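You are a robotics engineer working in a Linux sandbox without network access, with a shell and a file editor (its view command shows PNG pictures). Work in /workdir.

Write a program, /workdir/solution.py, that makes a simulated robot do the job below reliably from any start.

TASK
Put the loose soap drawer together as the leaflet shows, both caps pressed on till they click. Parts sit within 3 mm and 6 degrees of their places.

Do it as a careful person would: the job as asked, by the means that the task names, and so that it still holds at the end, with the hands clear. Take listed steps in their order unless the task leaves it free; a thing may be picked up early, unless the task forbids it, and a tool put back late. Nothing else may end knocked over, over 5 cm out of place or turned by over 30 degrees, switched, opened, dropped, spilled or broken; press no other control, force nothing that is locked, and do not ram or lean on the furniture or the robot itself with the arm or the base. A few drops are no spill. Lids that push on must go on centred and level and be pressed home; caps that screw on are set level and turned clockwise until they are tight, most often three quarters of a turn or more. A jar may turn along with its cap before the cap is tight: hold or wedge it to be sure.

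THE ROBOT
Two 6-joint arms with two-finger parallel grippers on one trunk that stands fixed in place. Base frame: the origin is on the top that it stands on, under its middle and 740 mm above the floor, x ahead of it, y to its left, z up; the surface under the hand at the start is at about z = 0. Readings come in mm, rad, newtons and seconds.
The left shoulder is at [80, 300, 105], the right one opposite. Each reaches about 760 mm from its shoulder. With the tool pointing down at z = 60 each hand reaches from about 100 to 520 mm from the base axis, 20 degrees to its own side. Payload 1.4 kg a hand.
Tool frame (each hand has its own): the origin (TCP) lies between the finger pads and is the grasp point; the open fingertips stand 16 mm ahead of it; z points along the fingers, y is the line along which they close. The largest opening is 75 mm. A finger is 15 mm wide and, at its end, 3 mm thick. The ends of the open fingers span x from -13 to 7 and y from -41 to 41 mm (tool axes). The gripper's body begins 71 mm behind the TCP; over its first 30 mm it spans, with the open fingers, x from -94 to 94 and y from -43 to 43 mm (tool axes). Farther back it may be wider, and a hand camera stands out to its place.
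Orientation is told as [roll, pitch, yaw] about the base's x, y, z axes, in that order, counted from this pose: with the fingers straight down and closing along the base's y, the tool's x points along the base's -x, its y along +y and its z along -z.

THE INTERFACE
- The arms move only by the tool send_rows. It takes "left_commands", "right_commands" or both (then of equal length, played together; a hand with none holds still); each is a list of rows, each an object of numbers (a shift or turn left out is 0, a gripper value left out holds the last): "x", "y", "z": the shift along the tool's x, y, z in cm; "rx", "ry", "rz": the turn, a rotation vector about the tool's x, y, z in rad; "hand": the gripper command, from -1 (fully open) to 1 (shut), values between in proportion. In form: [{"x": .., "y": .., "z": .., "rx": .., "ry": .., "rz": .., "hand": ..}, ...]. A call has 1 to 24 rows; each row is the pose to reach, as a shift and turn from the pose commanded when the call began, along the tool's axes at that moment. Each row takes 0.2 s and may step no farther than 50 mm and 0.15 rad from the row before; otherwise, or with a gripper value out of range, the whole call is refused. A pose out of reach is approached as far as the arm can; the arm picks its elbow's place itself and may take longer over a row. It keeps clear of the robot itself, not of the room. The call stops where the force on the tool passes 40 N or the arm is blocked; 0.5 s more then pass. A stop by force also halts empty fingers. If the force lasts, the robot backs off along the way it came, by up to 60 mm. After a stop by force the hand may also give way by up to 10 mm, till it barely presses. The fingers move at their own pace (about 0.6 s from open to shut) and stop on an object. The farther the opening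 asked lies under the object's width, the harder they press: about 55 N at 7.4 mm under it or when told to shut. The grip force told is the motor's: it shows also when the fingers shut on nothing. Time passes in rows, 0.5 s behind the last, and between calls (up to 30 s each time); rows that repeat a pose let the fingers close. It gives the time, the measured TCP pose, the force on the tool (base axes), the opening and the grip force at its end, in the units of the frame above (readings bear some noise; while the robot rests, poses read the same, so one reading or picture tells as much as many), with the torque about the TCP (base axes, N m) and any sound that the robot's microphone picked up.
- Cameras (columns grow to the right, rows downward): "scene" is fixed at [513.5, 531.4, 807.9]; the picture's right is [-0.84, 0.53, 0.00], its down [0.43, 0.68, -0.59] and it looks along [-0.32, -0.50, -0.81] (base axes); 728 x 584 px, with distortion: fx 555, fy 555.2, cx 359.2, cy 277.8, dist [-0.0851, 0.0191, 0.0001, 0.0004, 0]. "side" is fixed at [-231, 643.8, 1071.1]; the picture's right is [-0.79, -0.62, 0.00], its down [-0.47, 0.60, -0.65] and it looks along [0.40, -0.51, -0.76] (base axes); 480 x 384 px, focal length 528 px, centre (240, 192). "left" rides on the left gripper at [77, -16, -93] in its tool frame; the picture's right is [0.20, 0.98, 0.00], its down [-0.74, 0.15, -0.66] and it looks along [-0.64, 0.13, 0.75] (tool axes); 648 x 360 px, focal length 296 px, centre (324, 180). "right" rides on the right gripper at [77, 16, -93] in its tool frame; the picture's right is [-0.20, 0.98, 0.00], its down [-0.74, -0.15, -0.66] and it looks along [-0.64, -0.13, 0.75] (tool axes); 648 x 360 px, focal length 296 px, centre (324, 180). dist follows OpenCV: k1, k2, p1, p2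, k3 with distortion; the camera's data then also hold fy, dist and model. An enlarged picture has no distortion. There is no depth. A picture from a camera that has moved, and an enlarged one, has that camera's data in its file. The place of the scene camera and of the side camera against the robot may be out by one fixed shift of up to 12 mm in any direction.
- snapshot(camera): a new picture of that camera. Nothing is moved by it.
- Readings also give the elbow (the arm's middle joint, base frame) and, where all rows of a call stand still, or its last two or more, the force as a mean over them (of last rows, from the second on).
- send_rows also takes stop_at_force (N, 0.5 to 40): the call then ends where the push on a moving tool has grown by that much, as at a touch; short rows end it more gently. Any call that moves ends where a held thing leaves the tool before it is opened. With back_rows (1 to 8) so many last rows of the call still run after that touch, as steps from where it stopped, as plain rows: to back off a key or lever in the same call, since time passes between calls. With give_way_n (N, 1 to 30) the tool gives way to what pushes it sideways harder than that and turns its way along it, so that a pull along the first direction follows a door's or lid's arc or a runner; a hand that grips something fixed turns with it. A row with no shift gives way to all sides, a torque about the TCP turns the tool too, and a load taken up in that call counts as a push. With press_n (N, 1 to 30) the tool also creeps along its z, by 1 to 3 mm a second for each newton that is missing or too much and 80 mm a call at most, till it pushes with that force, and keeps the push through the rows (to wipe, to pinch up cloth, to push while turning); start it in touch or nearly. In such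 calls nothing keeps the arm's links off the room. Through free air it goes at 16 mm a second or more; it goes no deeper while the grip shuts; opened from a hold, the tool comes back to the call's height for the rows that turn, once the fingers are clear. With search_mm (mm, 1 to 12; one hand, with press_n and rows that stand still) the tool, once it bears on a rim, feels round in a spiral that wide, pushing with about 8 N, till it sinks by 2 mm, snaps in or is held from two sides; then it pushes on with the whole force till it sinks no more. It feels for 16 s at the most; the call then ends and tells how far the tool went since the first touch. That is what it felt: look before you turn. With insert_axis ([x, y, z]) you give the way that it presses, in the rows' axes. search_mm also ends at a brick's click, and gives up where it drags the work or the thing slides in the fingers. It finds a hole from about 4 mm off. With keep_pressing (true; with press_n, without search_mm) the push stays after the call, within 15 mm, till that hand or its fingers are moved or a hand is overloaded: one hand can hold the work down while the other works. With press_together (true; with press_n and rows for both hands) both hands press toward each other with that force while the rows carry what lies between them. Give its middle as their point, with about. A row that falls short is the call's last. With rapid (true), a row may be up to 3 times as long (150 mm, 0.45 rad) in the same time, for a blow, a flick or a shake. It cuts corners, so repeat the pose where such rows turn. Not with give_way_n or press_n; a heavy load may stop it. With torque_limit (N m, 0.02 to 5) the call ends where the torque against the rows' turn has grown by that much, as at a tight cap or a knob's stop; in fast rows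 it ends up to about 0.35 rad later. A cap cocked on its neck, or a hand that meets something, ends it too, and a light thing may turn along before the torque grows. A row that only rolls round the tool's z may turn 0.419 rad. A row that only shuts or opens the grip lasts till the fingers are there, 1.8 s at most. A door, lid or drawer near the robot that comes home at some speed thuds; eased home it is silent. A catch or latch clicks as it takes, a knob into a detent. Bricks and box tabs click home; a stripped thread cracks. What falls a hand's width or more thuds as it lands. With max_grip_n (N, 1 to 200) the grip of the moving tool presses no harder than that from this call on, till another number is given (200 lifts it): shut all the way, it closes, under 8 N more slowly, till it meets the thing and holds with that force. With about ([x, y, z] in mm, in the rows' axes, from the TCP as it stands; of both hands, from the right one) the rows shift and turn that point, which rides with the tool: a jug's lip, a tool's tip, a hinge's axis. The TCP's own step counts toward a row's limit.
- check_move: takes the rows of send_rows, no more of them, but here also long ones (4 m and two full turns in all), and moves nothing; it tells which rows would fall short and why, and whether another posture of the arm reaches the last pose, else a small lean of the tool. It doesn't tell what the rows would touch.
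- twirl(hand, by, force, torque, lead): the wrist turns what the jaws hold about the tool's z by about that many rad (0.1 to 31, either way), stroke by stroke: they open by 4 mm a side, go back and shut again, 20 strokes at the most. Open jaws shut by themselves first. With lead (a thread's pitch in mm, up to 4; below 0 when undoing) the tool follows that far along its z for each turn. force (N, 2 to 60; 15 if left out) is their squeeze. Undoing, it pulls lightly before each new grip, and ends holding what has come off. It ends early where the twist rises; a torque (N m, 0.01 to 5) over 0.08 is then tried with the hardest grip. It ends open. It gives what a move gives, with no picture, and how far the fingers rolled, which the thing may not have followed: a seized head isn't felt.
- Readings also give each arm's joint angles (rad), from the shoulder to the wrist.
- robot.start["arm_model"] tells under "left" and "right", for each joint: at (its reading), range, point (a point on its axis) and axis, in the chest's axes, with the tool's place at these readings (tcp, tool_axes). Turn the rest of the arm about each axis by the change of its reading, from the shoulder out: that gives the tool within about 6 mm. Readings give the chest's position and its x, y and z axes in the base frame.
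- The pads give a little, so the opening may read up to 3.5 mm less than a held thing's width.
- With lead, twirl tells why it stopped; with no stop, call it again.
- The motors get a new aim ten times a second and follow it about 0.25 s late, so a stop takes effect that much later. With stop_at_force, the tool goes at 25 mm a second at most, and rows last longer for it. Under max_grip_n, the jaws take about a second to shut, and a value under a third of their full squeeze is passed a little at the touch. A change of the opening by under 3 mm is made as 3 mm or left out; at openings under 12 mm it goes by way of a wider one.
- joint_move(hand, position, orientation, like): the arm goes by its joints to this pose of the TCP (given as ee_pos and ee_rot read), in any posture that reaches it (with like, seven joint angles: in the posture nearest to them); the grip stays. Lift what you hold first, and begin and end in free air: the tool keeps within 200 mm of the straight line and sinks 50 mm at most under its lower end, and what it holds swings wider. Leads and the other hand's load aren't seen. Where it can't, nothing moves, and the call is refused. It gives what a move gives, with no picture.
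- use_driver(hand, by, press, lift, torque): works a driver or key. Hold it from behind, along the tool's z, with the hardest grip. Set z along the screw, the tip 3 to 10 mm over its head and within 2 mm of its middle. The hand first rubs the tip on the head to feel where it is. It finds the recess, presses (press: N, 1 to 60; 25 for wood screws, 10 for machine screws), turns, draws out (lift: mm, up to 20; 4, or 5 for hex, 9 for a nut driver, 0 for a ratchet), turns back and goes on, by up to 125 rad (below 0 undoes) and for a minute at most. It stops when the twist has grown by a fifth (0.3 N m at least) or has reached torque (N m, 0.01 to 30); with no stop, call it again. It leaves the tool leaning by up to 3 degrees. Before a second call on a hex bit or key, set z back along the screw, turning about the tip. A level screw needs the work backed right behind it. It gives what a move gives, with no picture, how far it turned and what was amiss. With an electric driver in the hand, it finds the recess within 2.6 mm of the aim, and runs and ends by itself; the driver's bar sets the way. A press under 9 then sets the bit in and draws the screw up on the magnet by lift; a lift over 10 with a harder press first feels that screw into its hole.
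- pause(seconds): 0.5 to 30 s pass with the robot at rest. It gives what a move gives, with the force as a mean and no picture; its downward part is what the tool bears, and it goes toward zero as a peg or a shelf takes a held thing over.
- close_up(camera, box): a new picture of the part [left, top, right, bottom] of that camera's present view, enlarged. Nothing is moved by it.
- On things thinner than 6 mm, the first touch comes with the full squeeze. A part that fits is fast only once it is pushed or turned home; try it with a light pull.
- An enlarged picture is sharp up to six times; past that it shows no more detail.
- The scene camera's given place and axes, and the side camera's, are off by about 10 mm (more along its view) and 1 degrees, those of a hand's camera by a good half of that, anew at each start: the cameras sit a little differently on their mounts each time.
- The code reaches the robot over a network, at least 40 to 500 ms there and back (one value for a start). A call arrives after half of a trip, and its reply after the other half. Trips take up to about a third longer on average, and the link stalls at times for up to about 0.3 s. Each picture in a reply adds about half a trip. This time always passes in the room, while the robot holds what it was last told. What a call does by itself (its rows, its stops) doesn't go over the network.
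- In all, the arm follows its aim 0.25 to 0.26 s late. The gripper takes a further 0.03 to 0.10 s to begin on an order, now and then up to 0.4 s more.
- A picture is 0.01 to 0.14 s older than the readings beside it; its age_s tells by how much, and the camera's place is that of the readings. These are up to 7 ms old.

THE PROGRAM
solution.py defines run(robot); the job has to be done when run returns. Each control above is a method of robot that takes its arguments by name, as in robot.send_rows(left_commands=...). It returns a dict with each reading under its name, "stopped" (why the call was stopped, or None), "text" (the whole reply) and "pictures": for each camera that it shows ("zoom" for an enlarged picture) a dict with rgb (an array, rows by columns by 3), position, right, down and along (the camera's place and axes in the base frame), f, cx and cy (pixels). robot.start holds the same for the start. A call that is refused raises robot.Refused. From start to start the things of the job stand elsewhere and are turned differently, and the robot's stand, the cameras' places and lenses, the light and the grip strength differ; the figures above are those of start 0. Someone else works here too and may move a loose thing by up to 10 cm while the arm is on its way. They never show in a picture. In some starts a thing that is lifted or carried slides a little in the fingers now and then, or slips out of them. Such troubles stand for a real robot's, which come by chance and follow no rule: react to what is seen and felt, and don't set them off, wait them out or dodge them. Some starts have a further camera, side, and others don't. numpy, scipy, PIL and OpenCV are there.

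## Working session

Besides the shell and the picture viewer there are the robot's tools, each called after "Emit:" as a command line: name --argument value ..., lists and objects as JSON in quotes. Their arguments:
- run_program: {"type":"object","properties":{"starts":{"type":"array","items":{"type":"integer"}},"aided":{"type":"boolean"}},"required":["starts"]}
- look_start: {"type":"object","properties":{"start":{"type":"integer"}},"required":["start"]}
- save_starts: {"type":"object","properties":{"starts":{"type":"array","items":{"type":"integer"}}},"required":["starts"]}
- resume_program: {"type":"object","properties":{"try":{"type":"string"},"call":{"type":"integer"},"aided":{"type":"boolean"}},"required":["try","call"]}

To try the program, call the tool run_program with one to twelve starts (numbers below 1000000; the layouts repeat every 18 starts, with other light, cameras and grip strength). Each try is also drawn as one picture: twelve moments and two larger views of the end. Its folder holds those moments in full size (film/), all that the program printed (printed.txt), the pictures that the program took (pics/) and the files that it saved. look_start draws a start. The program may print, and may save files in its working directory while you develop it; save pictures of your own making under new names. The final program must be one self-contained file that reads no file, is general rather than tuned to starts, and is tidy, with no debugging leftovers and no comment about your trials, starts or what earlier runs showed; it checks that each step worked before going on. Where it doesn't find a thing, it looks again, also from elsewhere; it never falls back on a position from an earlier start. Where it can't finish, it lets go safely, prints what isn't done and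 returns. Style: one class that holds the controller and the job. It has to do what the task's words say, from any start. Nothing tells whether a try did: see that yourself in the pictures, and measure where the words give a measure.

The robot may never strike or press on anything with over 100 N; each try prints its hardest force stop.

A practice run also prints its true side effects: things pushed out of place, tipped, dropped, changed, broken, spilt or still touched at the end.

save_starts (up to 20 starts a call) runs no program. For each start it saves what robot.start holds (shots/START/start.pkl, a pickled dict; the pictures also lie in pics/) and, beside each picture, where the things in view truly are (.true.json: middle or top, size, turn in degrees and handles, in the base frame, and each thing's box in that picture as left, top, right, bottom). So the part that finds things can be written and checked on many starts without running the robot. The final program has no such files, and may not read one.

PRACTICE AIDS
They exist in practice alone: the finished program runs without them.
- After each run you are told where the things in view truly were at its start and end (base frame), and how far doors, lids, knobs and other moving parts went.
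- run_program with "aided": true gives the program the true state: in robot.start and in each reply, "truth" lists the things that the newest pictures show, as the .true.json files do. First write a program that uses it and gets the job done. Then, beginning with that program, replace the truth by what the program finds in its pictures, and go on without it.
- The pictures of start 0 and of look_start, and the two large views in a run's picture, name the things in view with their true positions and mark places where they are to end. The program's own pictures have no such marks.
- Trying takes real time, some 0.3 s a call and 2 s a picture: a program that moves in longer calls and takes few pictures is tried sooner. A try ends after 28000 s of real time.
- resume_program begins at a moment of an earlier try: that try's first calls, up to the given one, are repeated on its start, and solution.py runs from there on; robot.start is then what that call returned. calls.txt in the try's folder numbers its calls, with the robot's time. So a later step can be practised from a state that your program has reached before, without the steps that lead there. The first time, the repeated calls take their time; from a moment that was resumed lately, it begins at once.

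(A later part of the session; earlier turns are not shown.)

```bash
cd /workdir && cat src/h_find.py src/i_job.py
```

```text
    # ------------------------------------------------------------ finding the parts

    def forget(self, item):
        item.last, item.inspected = self.middle(self.world.pop(item.name)), False
        self.seated.discard(item.name)

    @staticmethod
    def middle(thing):
        return apply(thing.pose, thing.form.middle[None])[0]

    def find_parts(self, views):
        """Finds the missing parts, with more views of the least seen places as long as it takes."""
        for lap in range(8):
            for item in sorted(self.missing(), key=lambda item: -item.form.radius):
                frames = locate(views, item.form, self.scene())
                if len(frames):
                    thing = identify(item, views, self.scene(), frames)
                    if thing.score > 0.5 and thing.count > 40:
                        self.world[item.name] = thing
            if not self.missing():
                return
            views += self.look_about(views, self.missing()[lap % len(self.missing())].last, lap)
        raise Setback("not found: " + ", ".join(item.name for item in self.missing()))

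    def look_about(self, views, last, lap):
        """Two views of spots that the views so far show least, first those near where a part was last."""
        drawer = self.world["drawer"].pose
        spots = CHANCE.uniform([120, -450, 100], [580, 450, 100], (1500, 3))
        local = apply(inverse(drawer), spots)
        spots[:, 2] = np.where((np.abs(local[:, :2]) < [90, 70]).all(1), 30, 20)
        free = clearance(np.c_[spots, 0 * spots[:, :1]][:, None], self.scene(), 5) > 4
        spots, local = spots[free], local[free]
        away = np.maximum(np.abs(local[:, :2]) - [140, 330], 0) if last is None else spots[:, :2] - last[:2]
        fresh = []
        for _ in range(2):
            count = np.zeros(len(spots))
            for seen in views + fresh:
                pixel, depth = project(seen, spots)
                hit = cast(self.scene() + blockers(seen), seen.camera.pose[:3, 3], pixel_rays(seen, pixel))[0]
                count += in_frame(seen, pixel) & (hit > depth) & (depth > 30)
            cost = np.minimum(count, 3) + np.linalg.norm(away, axis=1) / (40 + 50 * lap) + CHANCE.random(len(spots))
            spot = spots[cost.argmin()]
            arm = self.arms[int(spot[1] + CHANCE.normal() * 120 < 0)]
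            if not self.other(arm).held:
                self.park(self.other(arm))
            if not arm.held and self.look_from(arm, spot[None], 200, 380, lambda eyes: CHANCE.random(len(eyes)), opening=0):
                fresh.append(self.glance(arm))
        return fresh

    def review(self, views, but):
        """Forgets the loose parts that are no longer where they were."""
        for item in self.parts:
            thing = self.world.get(item.name)
            if thing and item is not but and item.name not in self.seated and not self.holder(item):
                if contradicted(views, thing, self.scene(item.name)):
                    self.forget(item)

    def inspect(self, item):
        """Looks closely at a loose part, from new sides until its pose and its way round are clear."""
        views, ways = [], []
        for lap in range(5):
            thing, known = self.world[item.name], self.scene(item.name)
            middle = self.middle(thing)
            points = middle + 0.6 * (CHANCE.choice(apply(thing.pose, item.balls[:, :3]), 5) - middle)
            near = 110 + 1.1 * item.form.radius

            def judge(eyes):
                sight = unit(eyes - middle)
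                alike = np.max([sight @ way for way in ways] + [0.4 + 0 * sight[:, 0]], axis=0)
                return 4 * alike + 1.5 * sight[:, 2] + np.linalg.norm(eyes - middle, axis=1) / 200

            for arm in sorted(self.arms, key=lambda arm: np.linalg.norm(arm.base[:3, 3] - middle) * CHANCE.uniform(1, 1.2 + lap)):
                if self.look_from(arm, points, near, near + 130, judge, item.name, opening=0):
                    whole = self.glance(arm)
                    views.append(self.shoot(whole, middle, item.form.radius + 12))
                    ways.append(unit(whole.camera.pose[:3, 3] - middle))
                    self.review([whole], item)
                    break
            if len(views) < 2:
                continue
            frames = np.concatenate([thing.pose[None], locate(views, item.form, known)[:3]])
            found = identify(item, views, known, frames)
            if contradicted(views, found, known) or (found.score < 0.45 and len(views) > 2):
                break
            self.world[item.name] = found
            if found.score > 0.55 and (found.lead > 12 or lap == 4):
                item.inspected = True
                return
        self.forget(item)
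        raise Setback(f"the {item.name} is not as it seemed")

    def measure(self, item, views, doubt, marks):
        """Fits a part and the cameras to the views, and brings the hands' poses and the hold up to date."""
        thing = self.world[item.name]
        start, cameras = thing.pose, [(seen.camera, seen.camera.pose) for seen in views]
        for wide in (False, True):
            thing.pose, thing.doubt = start, doubt
            for camera, frame in cameras:
                camera.pose = frame
            if wide:
                thing.doubt = doubt + spread(4, 6)
                search(views, thing, [thing], self.scene())
                thing.doubt = doubt + spread(1, 2)
            fit(views, [thing] + marks, self.scene())
            thing.doubt = None
            if thing.count > 30 and thing.score > (0.5 if wide else 0.62):
                break
        else:
            thing.pose = start
            raise Setback(f"the {item.name} is not seen where it should be")
        for camera, _ in cameras:
            self.follow(camera)
        arm = self.holder(item)
        if arm:
            arm.held.hold = inverse(thing.pose) @ self.tool(arm)
        return np.linalg.norm(apply(thing.pose, item.balls[:, :3]) - apply(start, item.balls[:, :3]), axis=1).max()

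    def close_views(self, item, names, most=2):
        """Enlarged views of where a part goes in, by those of the cameras that show it best."""
        thing, lenses = self.world[item.name], [self.lens(name) for name in names]
        sites = apply(thing.pose, item.sites + 8 * EZ)
        points, views = apply(thing.pose, item.balls[:, :3]), []
        radius = 36 if len(sites) > 1 else max(item.form.radius + 14, 30)
        if np.ptp(sites, axis=0).max() < 60:
            sites, radius, most = sites.mean(0, keepdims=True), radius + np.linalg.norm(sites[0] - sites[-1]) / 4, most + 1
        for site in sites:
            near = points[np.linalg.norm(points - site, axis=1) < radius]
            shares = [self.shows(lens, near, item.name) for lens in lenses]
            ranks = np.argsort([-share * (1.0 if lens.camera.arm else 0.6) for share, lens in zip(shares, lenses)])
            views += [self.shoot(lenses[index], site, radius) for index in ranks[:most] if shares[index] > 0.2]
        return views
    # ------------------------------------------------------------ choosing a way

    def seat_of(self, item):
        return self.world[item.host].pose @ item.seat

    def best_way(self, item, options, least):
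        """The cheapest way to a part's seat from one of the options: an arm, its holds, their widths and costs.

        The part is seated straight away, or by the other hand, or after it is set down and taken anew."""
        obstacles, seat = self.scene(item.name) + [OUTSIDE], self.seat_of(item)
        best = Record(cost=np.inf)

        def offer(cost, arm, index, step, *details):
            nonlocal best
            if cost < best.cost:
                best = Record(cost=cost, arm=arm, index=index, step=step, details=details)

        def offer_put(arm, holds, widths, costs, goal, step):
            some = np.flatnonzero(costs < best.cost - 0.5)
            if len(some):
                cost, early = put_costs(arm, item, holds[some], widths[some], goal, obstacles, least)
                cost += costs[some, None] + item.setbacks * CHANCE.random(cost.shape) + early * (step == self.set_down)
                index, twin = np.unravel_index(cost.argmin(), cost.shape)
                offer(cost[index, twin], arm, some[index], step, goal @ item.symmetry[twin], early[index, twin])

        for option in options:
            offer_put(*option, seat, self.insert)
        floor = min(costs.min() for *_, costs in options)
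        if best.cost < floor + 4.5:
            return best
        ends = {arm.hand: put_costs(arm, item, item.grips, item.widths, seat, obstacles)[0].min(1) for arm in self.arms}
        for arm, holds, widths, costs in options:
            taker = self.other(arm)
            onward = ends[taker.hand] + item.costs + 2.5
            for index in np.argsort(costs)[:30]:
                if costs[index] + onward.min() > best.cost - 0.5:
                    break
                cost = costs[index] + partner_costs(item, arm, holds[index], widths[index], taker, onward)
                for grip, twin in list(zip(*np.unravel_index(np.argsort(cost, axis=None), cost.shape)))[:3]:
                    if cost[grip, twin] < best.cost - 0.2:
                        hold = item.symmetry[twin] @ item.grips[grip]
                        station = meeting(arm, taker, inverse(holds[index]) @ hold, obstacles)
                        if station is not None:
                            offer(cost[grip, twin], arm, index, self.hand_over, station, hold, item.widths[grip])
        if best.cost > floor + 6:
            for place in resting_places(item, self.world["drawer"].pose, obstacles, 24):
                onward = min((pick_costs(arm, item, place, obstacles, np.isfinite(ends[arm.hand])).min(1)
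                              + ends[arm.hand]).min() for arm in self.arms)
                for arm, holds, widths, costs in options:
                    offer_put(arm, holds, widths, costs + min(onward, 16) + 2.5, place, self.set_down)
        if best.cost == np.inf:
            raise Setback(f"there is no way to bring the {item.name} to its seat")
        return best

    # ------------------------------------------------------------ handling a part

    def pick_up(self, item):
        thing, obstacles = self.world[item.name], self.scene(item.name) + [OUTSIDE]
        costs = [pick_costs(arm, item, thing.pose, obstacles) for arm in self.arms]
        costs = [cost + item.setbacks * CHANCE.random(cost.shape) for cost in costs]
        if not np.isfinite(costs).any():
            item.inspected = False
            raise Setback(f"the {item.name} cannot be taken where it lies")
        way = self.best_way(item, [(arm, item.grips, item.widths, cost.min(1)) for arm, cost in zip(self.arms, costs)], 1.5)
        twin = costs[way.arm is self.arms[1]][way.index].argmin()
        self.take(way.arm, item, item.symmetry[twin] @ item.grips[way.index], item.widths[way.index])
        self.glide(way.arm, shifted(self.tool(way.arm), LIFT * EZ), 6, stop_at_force=20)

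    def take(self, arm, item, grip, width):
        """Closes a hand on a part that lies somewhere or is in the other hand."""
        thing, giver, inspected = self.world[item.name], self.holder(item), item.inspected
        self.travel(arm, joints_for(arm, hovering(arm, thing.pose @ grip)), min(width + PICK_GAP, WIDEST))
        item.inspected = False
        for back in (HOVER / 3, 0):
            if giver:
                lens, marks = self.lens(arm.hand), self.bodies(giver)[:2]
                views = frozen([self.shoot(self.lens(giver.hand), self.middle(thing), item.form.radius + 10)]) * bool(back)
                for seen in views:
                    seen.camera.arm = None
            else:
                lens, marks = self.glance(arm) if back else self.lens(arm.hand), self.landmarks()
                views = [lens] * bool(back)
            views.append(self.shoot(lens, (thing.pose @ grip @ pose(PAD * EZ))[:3, 3], min(item.form.radius + 14, 55)))
            if self.measure(item, views, spread(1.2, 1.5) if inspected or giver else spread(2, 3), marks) > 7 and not giver:
                raise Setback(f"the {item.name} has moved")
            if not back:
                self.settle(arm, thing.pose @ grip @ pose(-HOVER / 4 * EZ), 0.7)
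            self.glide(arm, thing.pose @ grip @ pose(-back * EZ), 5, stop_at_force=10)
            if self.miss(arm, thing.pose @ grip @ pose(-back * EZ)) > 3.5:
                raise Setback(f"the {arm.hand} hand has met something on its way to the {item.name}")
        self.settle(arm, thing.pose @ grip, 0.8)
        self.set_fingers(arm, 0)
        if not max(width - 4.5, 0.3 * width) < arm.width < width + 2.5:
            self.set_fingers(arm, min(width + PICK_GAP, WIDEST))
            raise Setback(f"the {arm.hand} hand has not got hold of the {item.name}")
        off = inverse(grip) @ inverse(thing.pose) @ self.tool(arm)
        arm.held = Record(item=item, width=width, hold=grip @ pose(off[:3, 3] * [1, 0, 1], turn(turn_vector(off) * EY)))

    def let_go(self, arm, shift):
        width, arm.held = arm.held.width, None
        self.set_fingers(arm, min(width + DROP_GAP, WIDEST))
        self.back_off(arm, shift)

    def hand_over(self, giver, item, station, grip, width):
        taker = self.other(giver)
        self.park(taker)
        self.travel(giver, joints_for(giver, station))
        self.take(taker, item, grip, width)
        self.let_go(giver, -HOVER * self.tool(giver)[:3, 2])
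        self.park(giver)

    def set_down(self, arm, item, place, early):
        """Lays a part down in the open."""
        self.travel(arm, joints_for(arm, shifted(place, 35 * EZ) @ arm.held.hold))
        lens = self.glance(arm)
        self.carry(arm)
        zoom = self.shoot(lens, self.middle(self.world[item.name]), item.form.radius + 10)
        self.measure(item, [lens, zoom], spread(1.5, 2.5), self.landmarks())
        self.glide(arm, shifted(place, 8 * EZ) @ arm.held.hold, stop_at_force=10)
        self.glide(arm, shifted(place, (early - 1) * EZ) @ arm.held.hold, 2, stop_at_force=5)
        self.let_go(arm, 35 * EZ)

    def watch(self, arm, item, seat):
        """Brings the other hand's camera to where it sees a part go in, from another side than the arm's own."""
        sites = apply(seat, item.sites + (item.entry + 3) * EZ)
        own = unit((self.tool(arm) @ arm.mount)[:3, 3] - sites.mean(0))
        other, near = self.other(arm), 130 + 0.5 * np.ptp(sites, axis=0).max()

        def judge(eyes):
            sight = unit(eyes - sites.mean(0))
            return 3 * np.abs(sight @ own) + sight[:, 2] + np.linalg.norm(eyes - sites.mean(0), axis=1) / 150

        points = np.repeat(sites, 3, axis=0) + CHANCE.normal(size=(3 * len(sites), 3)) * [5, 5, 1]
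        if self.look_from(other, points, near, near + 150, judge, item.name, (0.45, 1.3), 0):
            self.glance(other)
        return [arm.hand, other.hand, *self.fixed]

    def offset(self, item, goal):
        """How far a part is to the side of a pose, at its foot and by a third at its crown."""
        frame, points = self.world[item.name].pose, np.vstack([item.sites, item.crown / 3])
        return np.linalg.norm((apply(frame, points) - apply(goal, points))[:, :2], axis=1).max()

    def insert(self, arm, item, seat, early):
        """Lines the held part up over its seat by sight and lowers it in."""
        def above(height):
            return shifted(seat, height * EZ) @ arm.held.hold

        self.travel(arm, joints_for(arm, above(max(item.entry, 40) + 10)))
        self.glance(arm)
        self.carry(arm)
        cameras = self.watch(arm, item, seat)
        self.measure(item, self.close_views(item, cameras), spread(2, 3), self.landmarks())
        for lap in range(6):
            self.settle(arm, above(item.entry + (2.5 if lap else 6)))
            self.measure(item, self.close_views(item, cameras), spread(0.8, 1), self.landmarks())
            if lap and self.offset(item, seat) < 0.5 + 0.1 * lap:
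                break
        self.lower(arm, item, seat, early)
        self.let_go(arm, 40 * EZ)
        self.check(item, cameras)

    def height(self, item, seat):
        return self.world[item.name].pose[2, 3] - seat[2, 3]

    def lower(self, arm, item, seat, early):
        """Lowers a part that is lined up until it sits."""
        for height in (item.entry - 1, item.entry - 5, (item.entry + early) / 2 - 3, early):
            if self.height(item, seat) > height >= early:
                if self.glide(arm, shifted(seat, height * EZ) @ arm.held.hold, 4, stop_at_force=12):
                    break
        if self.height(item, seat) > item.entry - 3:
            self.back_off(arm, 12 * EZ)
            raise Setback(f"the {item.name} does not go in")
        if item.cap and not early:
            self.push(arm)

    def push(self, arm):
        """Pushes straight down, firmly."""
        down = self.tool(arm)[:3, :3].T @ -EZ
        self.send(arm, [self.read_tool(arm.hand)] * 10, press_n=28, insert_axis=down.tolist())

    def check(self, item, cameras):
        """Looks whether a part sits."""
        self.measure(item, self.close_views(item, cameras), spread(1.5, 2), self.landmarks())
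        if self.sits(item):
            self.seated.add(item.name)

    def sits(self, item):
        seats, frame = self.seat_of(item) @ item.symmetry, self.world[item.name].pose
        shift = np.linalg.norm(apply(seats, item.form.middle[None])[:, 0] - self.middle(self.world[item.name]), axis=1)
        cosine = (np.einsum("nij,ij->n", seats[:, :3, :3], frame[:3, :3]) - 1) / 2
        if len(seats) > 12:
            cosine = seats[:, :3, 2] @ frame[:3, 2]
        return bool(((shift < 2.0) & (cosine > np.cos(np.radians(4)))).any())

    # ------------------------------------------------------------ the job

    def advance(self, item):
        """Takes the next step with a part."""
        arm = self.holder(item)
        if arm:
            way = self.best_way(item, [(arm, arm.held.hold[None], np.array([arm.held.width]), np.zeros(1))], -0.5)
            way.step(arm, item, *way.details)
        elif self.missing():
            for each in self.arms:
                self.park(each)
            self.find_parts([self.shoot(self.lens(name)) for name in self.fixed])
        elif not item.inspected:
            self.inspect(item)
        elif self.sits(item):
            self.seated.add(item.name)
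        else:
            self.pick_up(item)

    def get_clear(self):
        """Draws empty hands back from whatever they are close to."""
        for arm in self.arms:
            if not arm.held and clearance(arm_balls(arm, arm.joints, arm.width), self.obstacles(arm), 20) < 15:
                self.back_off(arm, -30 * self.tool(arm)[:3, 2])

    def assemble(self, item):
        for _ in range(40):
            if item.name in self.seated or item.setbacks > 8:
                break
            try:
                self.advance(item)
            except Setback as setback:
                print(setback)
                item.setbacks += 1
                self.get_clear()

    def run(self):
        self.survey()
        for item in self.parts:
            self.assemble(item)
        for arm in self.arms:
            self.park(arm)
```

```bash
cd /workdir && cat src/a_geom.py src/d_arm.py
```

```text
from types import SimpleNamespace as Record

import cv2
import numpy as np
from scipy.spatial import ConvexHull

EX, EY, EZ = np.eye(3)
DOWN = np.diag([-1.0, 1.0, -1.0])
CHANCE = np.random.default_rng(0)


# ---------------------------------------------------------------- poses

def unit(v):
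    return v / np.maximum(np.linalg.norm(v, axis=-1, keepdims=True), 1e-9)


def turn(vector):
    """Rotation matrices of rotation vectors."""
    v = np.asarray(vector, float)
    angle = np.linalg.norm(v, axis=-1)[..., None, None]
    k = unit(v)
    cross = np.zeros(v.shape + (3,))
    cross[..., [2, 0, 1], [1, 2, 0]] = k
    cross[..., [1, 2, 0], [2, 0, 1]] = -k
    return np.eye(3) + np.sin(angle) * cross + (1 - np.cos(angle)) * cross @ cross


def turn_vector(rotation):
    return cv2.Rodrigues(np.ascontiguousarray(rotation[:3, :3]))[0].ravel()


def pose(place=(0, 0, 0), rotation=np.eye(3)):
    place = np.asarray(place, float)
    out = np.zeros(np.broadcast_shapes(place.shape[:-1], rotation.shape[:-2]) + (4, 4))
    out[..., :3, :3], out[..., :3, 3], out[..., 3, 3] = rotation, place, 1
    return out


def inverse(frame):
    back = np.swapaxes(frame[..., :3, :3], -1, -2)
    return pose(-(back @ frame[..., :3, 3:])[..., 0], back)


def apply(frame, points):
    return points @ np.swapaxes(frame[..., :3, :3], -1, -2) + frame[..., None, :3, 3]


def shifted(frame, shift):
    return pose(frame[..., :3, 3] + shift, frame[..., :3, :3])


def nudged(frame, step):
    """The frame shifted by step[:3] and turned about its own origin by step[3:], in outer axes."""
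    return pose(frame[..., :3, 3] + step[..., :3], turn(step[..., 3:]) @ frame[..., :3, :3])


def step_to(frame, goal):
    return np.r_[goal[:3, 3] - frame[:3, 3], turn_vector(goal[:3, :3] @ frame[:3, :3].T)]


def spread(mm, degrees):
    """Covariance of a step."""
    return np.diag(np.r_[np.ones(3) * mm, np.radians(np.ones(3) * degrees)] ** 2)


# ---------------------------------------------------------------- shapes

def box(x0, x1, y0, y1, z0, z1, bevel=0.3):
    return Record(kind="box", low=np.array([min(x0, x1), min(y0, y1), z0], float),
                  high=np.array([max(x0, x1), max(y0, y1), z1], float), bevel=bevel)


def rod(x, y, radius, z0, z1, bevel=1.0):
    return Record(kind="rod", low=np.array([x - radius, y - radius, z0], float),
                  high=np.array([x + radius, y + radius, z1], float), bevel=bevel)


def hull(corners):
    corners = np.array(corners, float)
    return Record(kind="hull", low=corners.min(0), high=corners.max(0), corners=corners,
                  planes=np.unique(ConvexHull(corners).equations.round(6), axis=0))


def line_edge(a, b, side1, side2, bevel=0.0):
    """Rows of edge samples: point, tangent, the two faces' normals, bevel radius."""
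    a, b = np.array(a, float), np.array(b, float)
    length = np.linalg.norm(b - a)
    count = max(int(length / 1.5), 1)
    rim = min(bevel + 0.5, length / 2)
    at = rim + (length - 2 * rim) * (np.arange(count)[:, None] + 0.5) / count
    return np.c_[a + unit(b - a) * at, np.tile(np.r_[unit(b - a), side1, side2, bevel], (count, 1))]


def ring_edge(x, y, z, radius, up=0, bevel=0.0, flat=False):
    """A circle about z: a rim that faces up or down, a mark on an end face, or a groove."""
    angle = np.linspace(0, 2 * np.pi, int(radius * 4.2), endpoint=False)
    out = np.c_[np.cos(angle), np.sin(angle), 0 * angle]
    end = np.tile(EZ * up, (len(out), 1))
    return np.c_[out * radius + [x, y, z], np.cross(EZ, out), end if up else out,
                 end if flat else out, np.full(len(out), bevel)]


def solid_edges(solid):
    low, high = solid.low, solid.high
    if solid.kind == "rod":
        (x, y, _), radius = (low + high) / 2, (high[0] - low[0]) / 2
        flank = line_edge((x, y, low[2] + 1), (x, y, high[2] - 1), 0 * EZ, 0 * EZ)
        flanks = [np.c_[flank[:, :-1], np.full(len(flank), side * radius)] for side in (1, -1)]
        return flanks + [ring_edge(x, y, low[2], radius, -1, solid.bevel),
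                         ring_edge(x, y, high[2], radius, 1, solid.bevel)]
    edges = []
    if solid.kind == "box":
        for along in range(3):
            i, j = (along + 1) % 3, (along + 2) % 3
            for si, sj in ((1, 1), (1, -1), (-1, 1), (-1, -1)):
                a = low.copy()
                a[i], a[j] = (high if si > 0 else low)[i], (high if sj > 0 else low)[j]
                b = a + np.eye(3)[along] * (high - low)
                edges.append(line_edge(a, b, np.eye(3)[i] * si, np.eye(3)[j] * sj, solid.bevel))
        return edges
    on = np.abs(solid.corners @ solid.planes[:, :3].T + solid.planes[:, 3]) < 1e-3
    for i, j in zip(*np.triu_indices(len(solid.planes), 1)):
        ends = solid.corners[on[:, i] & on[:, j]]
        if len(ends) == 2:
            edges.append(line_edge(*ends, solid.planes[i, :3], solid.planes[j, :3]))
    return edges


def gaps(solids, points):
    """Signed distance from points to the nearest of the solids."""
    least = np.full(points.shape[:-1], np.inf)
    for solid in solids:
        if solid.kind == "hull":
            gap = (points @ solid.planes[:, :3].T + solid.planes[:, 3]).max(-1)
        else:
            half = (solid.high - solid.low) / 2
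            x, y, z = np.moveaxis(np.abs(points - solid.low - half), -1, 0)
            if solid.kind == "rod":
                x, y, z = np.hypot(x, y) - half[0], -half[1], z - half[2]
            else:
                x, y, z = x - half[0], y - half[1], z - half[2]
            gap = np.sqrt(np.maximum(x, 0) ** 2 + np.maximum(y, 0) ** 2 + np.maximum(z, 0) ** 2)
            gap += np.minimum(np.maximum(np.maximum(x, y), z), 0)
        least = np.minimum(least, gap)
    return least


def ray_depths(solids, origin, rays, shrink=0.0):
    """How far along each ray, in its own lengths, the first of the solids is met."""
    nearest = np.full(len(rays), np.inf)
    rays = np.where(np.abs(rays) < 1e-9, 1e-9, rays)
    steep = (1 / rays).T
    for solid in solids:
        if solid.kind == "hull":
            rate = solid.planes[:, :3] @ rays.T
            rate[np.abs(rate) < 1e-9] = 1e-9
            at = -(solid.planes[:, :3] @ origin + solid.planes[:, 3] + shrink)[:, None] / rate
            enter, leave = np.where(rate < 0, at, 0).max(0), np.where(rate > 0, at, np.inf).min(0)
        else:
            inset = shrink + 0.3 * solid.bevel * (shrink > 0)
            a = (solid.low + inset - origin)[:, None] * steep
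            b = (solid.high - inset - origin)[:, None] * steep
            enter, leave = np.minimum(a, b).max(0), np.maximum(a, b).min(0)
            if solid.kind == "rod":
                off = origin[:2] - (solid.low + solid.high)[:2] / 2
                square = rays[:, 0] ** 2 + rays[:, 1] ** 2
                middle = -(rays[:, :2] @ off) / square
                radius = (solid.high[0] - solid.low[0]) / 2 - inset
                chord = middle ** 2 - (off @ off - radius ** 2) / square
                chord = np.sign(chord) * np.sqrt(np.abs(chord))
                enter, leave = np.maximum(enter, middle - chord), np.minimum(leave, middle + chord)
        nearest = np.where((enter < leave) & (enter > 0) & (enter < nearest), enter, nearest)
    return nearest


def shape(colour, solids, marks=(), plain=(), bulk=None):
    """A rigid thing: its solids and the edges that show on it. Plain solids show no edges.
    The bulk is a rough stand-in for the solids."""
    rows = np.vstack([edge for solid in solids for edge in solid_edges(solid)])
    solids = list(solids) + list(plain)
    point, tangent, side1, side2 = np.split(rows[:, :12], 4, axis=1)
    flank = ~side1.any(1)
    filled = [gaps(solids, point + 0.2 * (a * side1 + b * side2)) < 0 for a, b in ((1, -1), (-1, 1), (1, 1))]
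    count = np.sum(filled, axis=0)
    hollow = (count == 2) & ~(filled[0] & filled[1]) & ~flank
    rows[hollow & filled[0], 6:9] *= -1
    rows[hollow & filled[1], 9:12] *= -1
    rows[hollow, 12] = 0
    kept = (count == 0) | hollow | flank
    order = np.flatnonzero(kept)
    rows = np.vstack([rows[kept], *marks])
    hollow = np.r_[hollow[kept], np.zeros(len(rows) - len(order), bool)]
    low, high = np.min([s.low for s in solids], 0), np.max([s.high for s in solids], 0)
    return Record(colour=colour, solids=solids, bulk=bulk or solids, edges=rows, hollow=hollow, low=low, high=high,
                  mark=np.arange(len(rows)) >= len(order), middle=(low + high) / 2,
                  radius=np.linalg.norm(high - low) / 2, lot=np.arange(len(rows)) * 0.618034 % 1)
# ---------------------------------------------------------------- the arm
# Joints are counted alike on both arms: swivel, shoulder, elbow, wrist pitch, wrist yaw, roll.

OUTSET, UPPER_ARM, FOREARM, KINK, DROP = 20.0, 264.0, 252.2, 0.2401, 74.0
WRIST = np.array([-44.0, 0.0, -166.3])
LIMITS = np.array([[-2.3, -1.536, 0.55, -1.536, -1.45, -2.059], [2.3, 2.059, 3.0, 1.536, 1.45, 2.059]])
JOINT_AXES = np.array([EZ, EY, EY, EY, EX, EZ])
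JOINT_STEPS = np.array([0 * EZ, OUTSET * EX, UPPER_ARM * EZ, FOREARM * (turn(-KINK * EY) @ EZ), -DROP * EZ, 0 * EZ])
FINGERTIP, WIDEST = 16.0, 75.0


def joints_for(arm, tool):
    """The joint readings that bring the tool to these poses; not numbers where the arm is too short."""
    tool = inverse(arm.base) @ tool
    x, y, z = np.moveaxis(tool[..., :3, :3] @ WRIST + tool[..., :3, 3], -1, 0)
    swivel = np.arctan2(y, x)
    m = turn(-swivel[..., None] * EZ) @ tool[..., :3, :3] @ DOWN
    pitch = np.arctan2(m[..., 0, 2], m[..., 2, 2])
    out, up = np.hypot(x, y) - OUTSET + DROP * np.sin(pitch), z + DROP * np.cos(pitch)
    cosine = (out ** 2 + up ** 2 - UPPER_ARM ** 2 - FOREARM ** 2) / (2 * UPPER_ARM * FOREARM)
    bend = np.arccos(np.where(np.abs(cosine) < 1, cosine, np.nan))
    shoulder = np.arctan2(out, up) - np.arctan2(FOREARM * np.sin(bend), UPPER_ARM + FOREARM * np.cos(bend))
    return np.stack([swivel, shoulder, bend + KINK, pitch + np.pi - shoulder - bend - KINK,
                     np.arcsin(np.clip(-m[..., 1, 2], -1, 1)), np.arctan2(m[..., 1, 0], m[..., 1, 1])], -1) - arm.offsets


def leeway(joints):
    """Angle to the nearest joint limit; below zero where a pose is out of reach."""
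    return np.nan_to_num(np.minimum(joints - LIMITS[0], LIMITS[1] - joints).min(-1), nan=-1.0)


def links(arm, joints):
    """Frames of the six links and, last, of the tool."""
    angles = joints + arm.offsets - [0, 0, 0, np.pi, 0, 0]
    frame, frames = arm.base, []
    for index, (axis, step) in enumerate(zip(JOINT_AXES, JOINT_STEPS)):
        frame = frame @ pose(step, turn(angles[..., index, None] * axis))
        frames.append(frame)
    return np.stack(frames + [frame @ pose(-DOWN @ WRIST, DOWN)], -3)


def tool_at(arm, joints):
    return links(arm, joints)[..., -1, :, :]


def finger_shape(side):
    """A finger whose pad lies in the tool's plane y = 0."""
    def piece(*levels):
        return hull([(x, side * y, z) for z, back, inner, outer in levels for x in (back, 6.8) for y in (inner, outer)])
    tip, knee, flare, root = (16, -5.2, 0, 2.7), (-11, -28.7, 0.5, 7.5), (-38, -54, 2.6, 18.6), (-52, -90, 2.6, 26)
    return shape("black", [piece(tip, knee), piece(knee, flare)],
                 plain=[piece(flare, root), box(-97, 7, side * 2.6, side * 26, -71, -52)])


def camera_shape(side):
    stalk = hull([(x, y + dy, z + dz) for x, y, z in ((-20, 0, -122), (72, 17 * side, -108))
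                  for dy in (-5, 5) for dz in (-5, 5)])
    return shape("black", [stalk, box(70, 100, 17 * side - 14, 17 * side + 14, -120, -92)])


def beads(*lines):
    """Balls (place and radius) strung along lines, each given as its two ends and a count."""
    return np.vstack([np.linspace(a, b, count) for a, b, count in lines])


def finger_balls():
    near = [((x0, y0, 16, 0), (x1, y1, -11, 0), 7) for x0, x1 in ((6.8, 6.8), (0.8, -11), (-5.2, -28.7))
            for y0, y1 in ((0, 0.5), (2.7, 7.5))]
    far = [((x0, y0, -16, 1.5), (x1, y1, -40, 2.5), 5) for x0, x1 in ((6, 6), (-12, -24), (-33, -56))
           for y0, y1 in ((2, 5), (9, 18))]
    return beads(*near, *far, ((-64, 8, -50, 6), (-92, 8, -57, 6), 4), ((-64, 20, -50, 7), (-92, 20, -58, 8), 4),
                 ((0, 16, -57, 13), (-48, 16, -57, 13), 4))


def palm_balls(side):
    return beads(*[((-5, y, -78, 17), (-85, y, -78, 17), 4) for y in (-32, 0, 32)],
                 ((-44, 0, -110, 36), (-44, 0, -170, 38), 3), ((0, 3 * side, -119, 11), (84, 17 * side, -106, 11), 6),
                 ((84, 17 * side, -105, 27), (84, 17 * side, -105, 27), 1))


FINGERS, FINGER_BALLS = {side: finger_shape(side) for side in (1, -1)}, finger_balls()
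PALM = shape("black", [box(-97, 7, -43, 43, -88, -66), rod(-44, 0, 29, -195, -88), box(-94, -70, -16, 16, -108, -88)])
CAMERAS = {"left": camera_shape(-1), "right": camera_shape(1)}
PALM_BALLS = {"left": palm_balls(-1), "right": palm_balls(1)}
LINKS = [shape("white", [solid]) for solid in (rod(5, 0, 48, -105, 40), rod(0, 0, 40, -35, 300),
                                               box(-92, 35, -36, 36, -35, 275), box(-35, 78, -36, 36, -106, 35))]
LINK_BALLS = {1: beads(((0, 0, 130, 42), (0, 0, 264, 50), 3)), 2: beads(((-45, 0, 45, 50), (-60, 0, 245, 46), 5)),
              3: beads(((20, 0, -30, 48), (45, 0, -74, 44), 2))}


def gripper_bodies(hand, tool, width):
    """The two fingers, the palm and the camera."""
    fingers = [body("finger", form, tool @ pose(side * width / 2 * EY)) for side, form in FINGERS.items()]
    return fingers + [body("palm", PALM, tool), body("camera", CAMERAS[hand], tool)]


def arm_bodies(arm, joints, width):
    frames = links(arm, joints)
    return gripper_bodies(arm.hand, frames[-1], width) + [body("link", *link) for link in zip(LINKS, frames)]


def placed(frames, balls):
    points = apply(frames, balls[..., :3])
    return np.concatenate([points, np.broadcast_to(balls[..., 3:], points.shape[:-1] + (1,))], -1)


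def gripper_balls(hand, tools, width):
    gap = np.multiply.outer(np.asarray(width) / 2, [0, 1, 0, 0])[..., None, :]
    return np.concatenate([placed(tools, (FINGER_BALLS + gap) * [1, side, 1, 1]) for side in (1, -1)]
                          + [placed(tools, PALM_BALLS[hand])], -2)


def arm_balls(arm, joints, width, load=np.zeros((0, 4))):
    """Balls that fill the moving arm and the load in its tool frame."""
    frames = np.moveaxis(links(arm, joints), -3, 0)
    return np.concatenate([gripper_balls(arm.hand, frames[-1], width), placed(frames[-1], load)]
                          + [placed(frames[index], balls) for index, balls in LINK_BALLS.items()], -2)


def clearance(balls, bodies, most=10.0):
    """The least gap between each set of balls and the bodies, up to the given most."""
    points, radii = balls[..., :3].reshape(-1, 3).astype(np.float32), balls[..., 3].ravel()
    least = np.full(len(points), float(most))
    for thing in bodies if len(points) else ():
        form, back = thing.form, inverse(thing.pose).astype(np.float32)
        x, y, z = np.abs(back[:3, :3] @ points.T + (back[:3, 3] - form.middle).astype(np.float32)[:, None])
        half = (form.high - form.low) / 2
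        near = np.flatnonzero(np.maximum(np.maximum(x - half[0], y - half[1]), z - half[2]) < radii + most)
        if len(near):
            least[near] = np.minimum(least[near], gaps(form.solids, apply(back, points[near])) - radii[near])
    return least.reshape(balls.shape[:-1]).min(-1)


# ---------------------------------------------------------------- calibration of an arm by its camera

ARM_DOUBT = np.r_[7.0, 7.0, 3.5, np.radians([0.6, 0.6, 1.6, 0.8, 1.2, 3.5, 1.2, 3.0])]
ARM_PLAY = spread(0.7, 0.2)


def erring(arm, errors):
    """The arm with a shift of its starting place, a lean of its foot and offsets of its joints."""
    guess = Record(base=pose(rotation=turn(np.r_[errors[3:5], 0])), offsets=errors[5:])
    guess.base[:3, 3] = tool_at(arm.nominal, arm.first)[:3, 3] + errors[:3] - tool_at(guess, arm.first)[:3, 3]
    return guess


def steps_to(frames, goals):
    turns = goals[..., :3, :3] @ np.swapaxes(frames[..., :3, :3], -1, -2)
    return np.concatenate([goals[..., :3, 3] - frames[..., :3, 3],
                           (turns[..., [2, 0, 1], [1, 2, 0]] - turns[..., [1, 2, 0], [2, 0, 1]]) / 2], -1)


def camera_rates(arm, joints):
    """The camera's poses at these readings, and how they change with the arm's errors."""
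    tries = arm.errors + np.vstack([np.zeros(len(ARM_DOUBT)), 1e-4 * np.eye(len(ARM_DOUBT))])
    frames = np.array([tool_at(erring(arm, errors), joints) @ arm.mount for errors in tries])
    return frames[0], np.moveaxis(steps_to(frames[0], frames[1:]), 0, -1) / 1e-4


def calibrate(arm):
    """Fits the arm's errors to all the places where its camera has been found."""
    firm = np.diag(ARM_DOUBT ** -2.0)
    arm.doubt = np.linalg.inv(firm)
    if arm.sightings:
        joints, found, left = (np.array(column) for column in zip(*arm.sightings))
        sure = np.linalg.inv(left + ARM_PLAY)
        for slack in (400, 60, 12, 12):
            frames, rates = camera_rates(arm, joints)
            miss = steps_to(frames, found)
            trust = sure / (1 + np.einsum("ni,nij,nj->n", miss, sure, miss) / slack)[:, None, None]
            arm.doubt = np.linalg.inv(firm + np.einsum("nia,nij,njb->ab", rates, trust, rates))
            arm.errors = arm.errors + arm.doubt @ (np.einsum("nia,nij,nj->a", rates, trust, miss) - firm @ arm.errors)
    guess = erring(arm, arm.errors)
    arm.base, arm.offsets = guess.base, guess.offsets


def expected_camera(arm, joints):
    frame, rate = camera_rates(arm, joints)
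    return body(arm.hand, None, frame, rate @ arm.doubt @ rate.T + 2 * ARM_PLAY)
```

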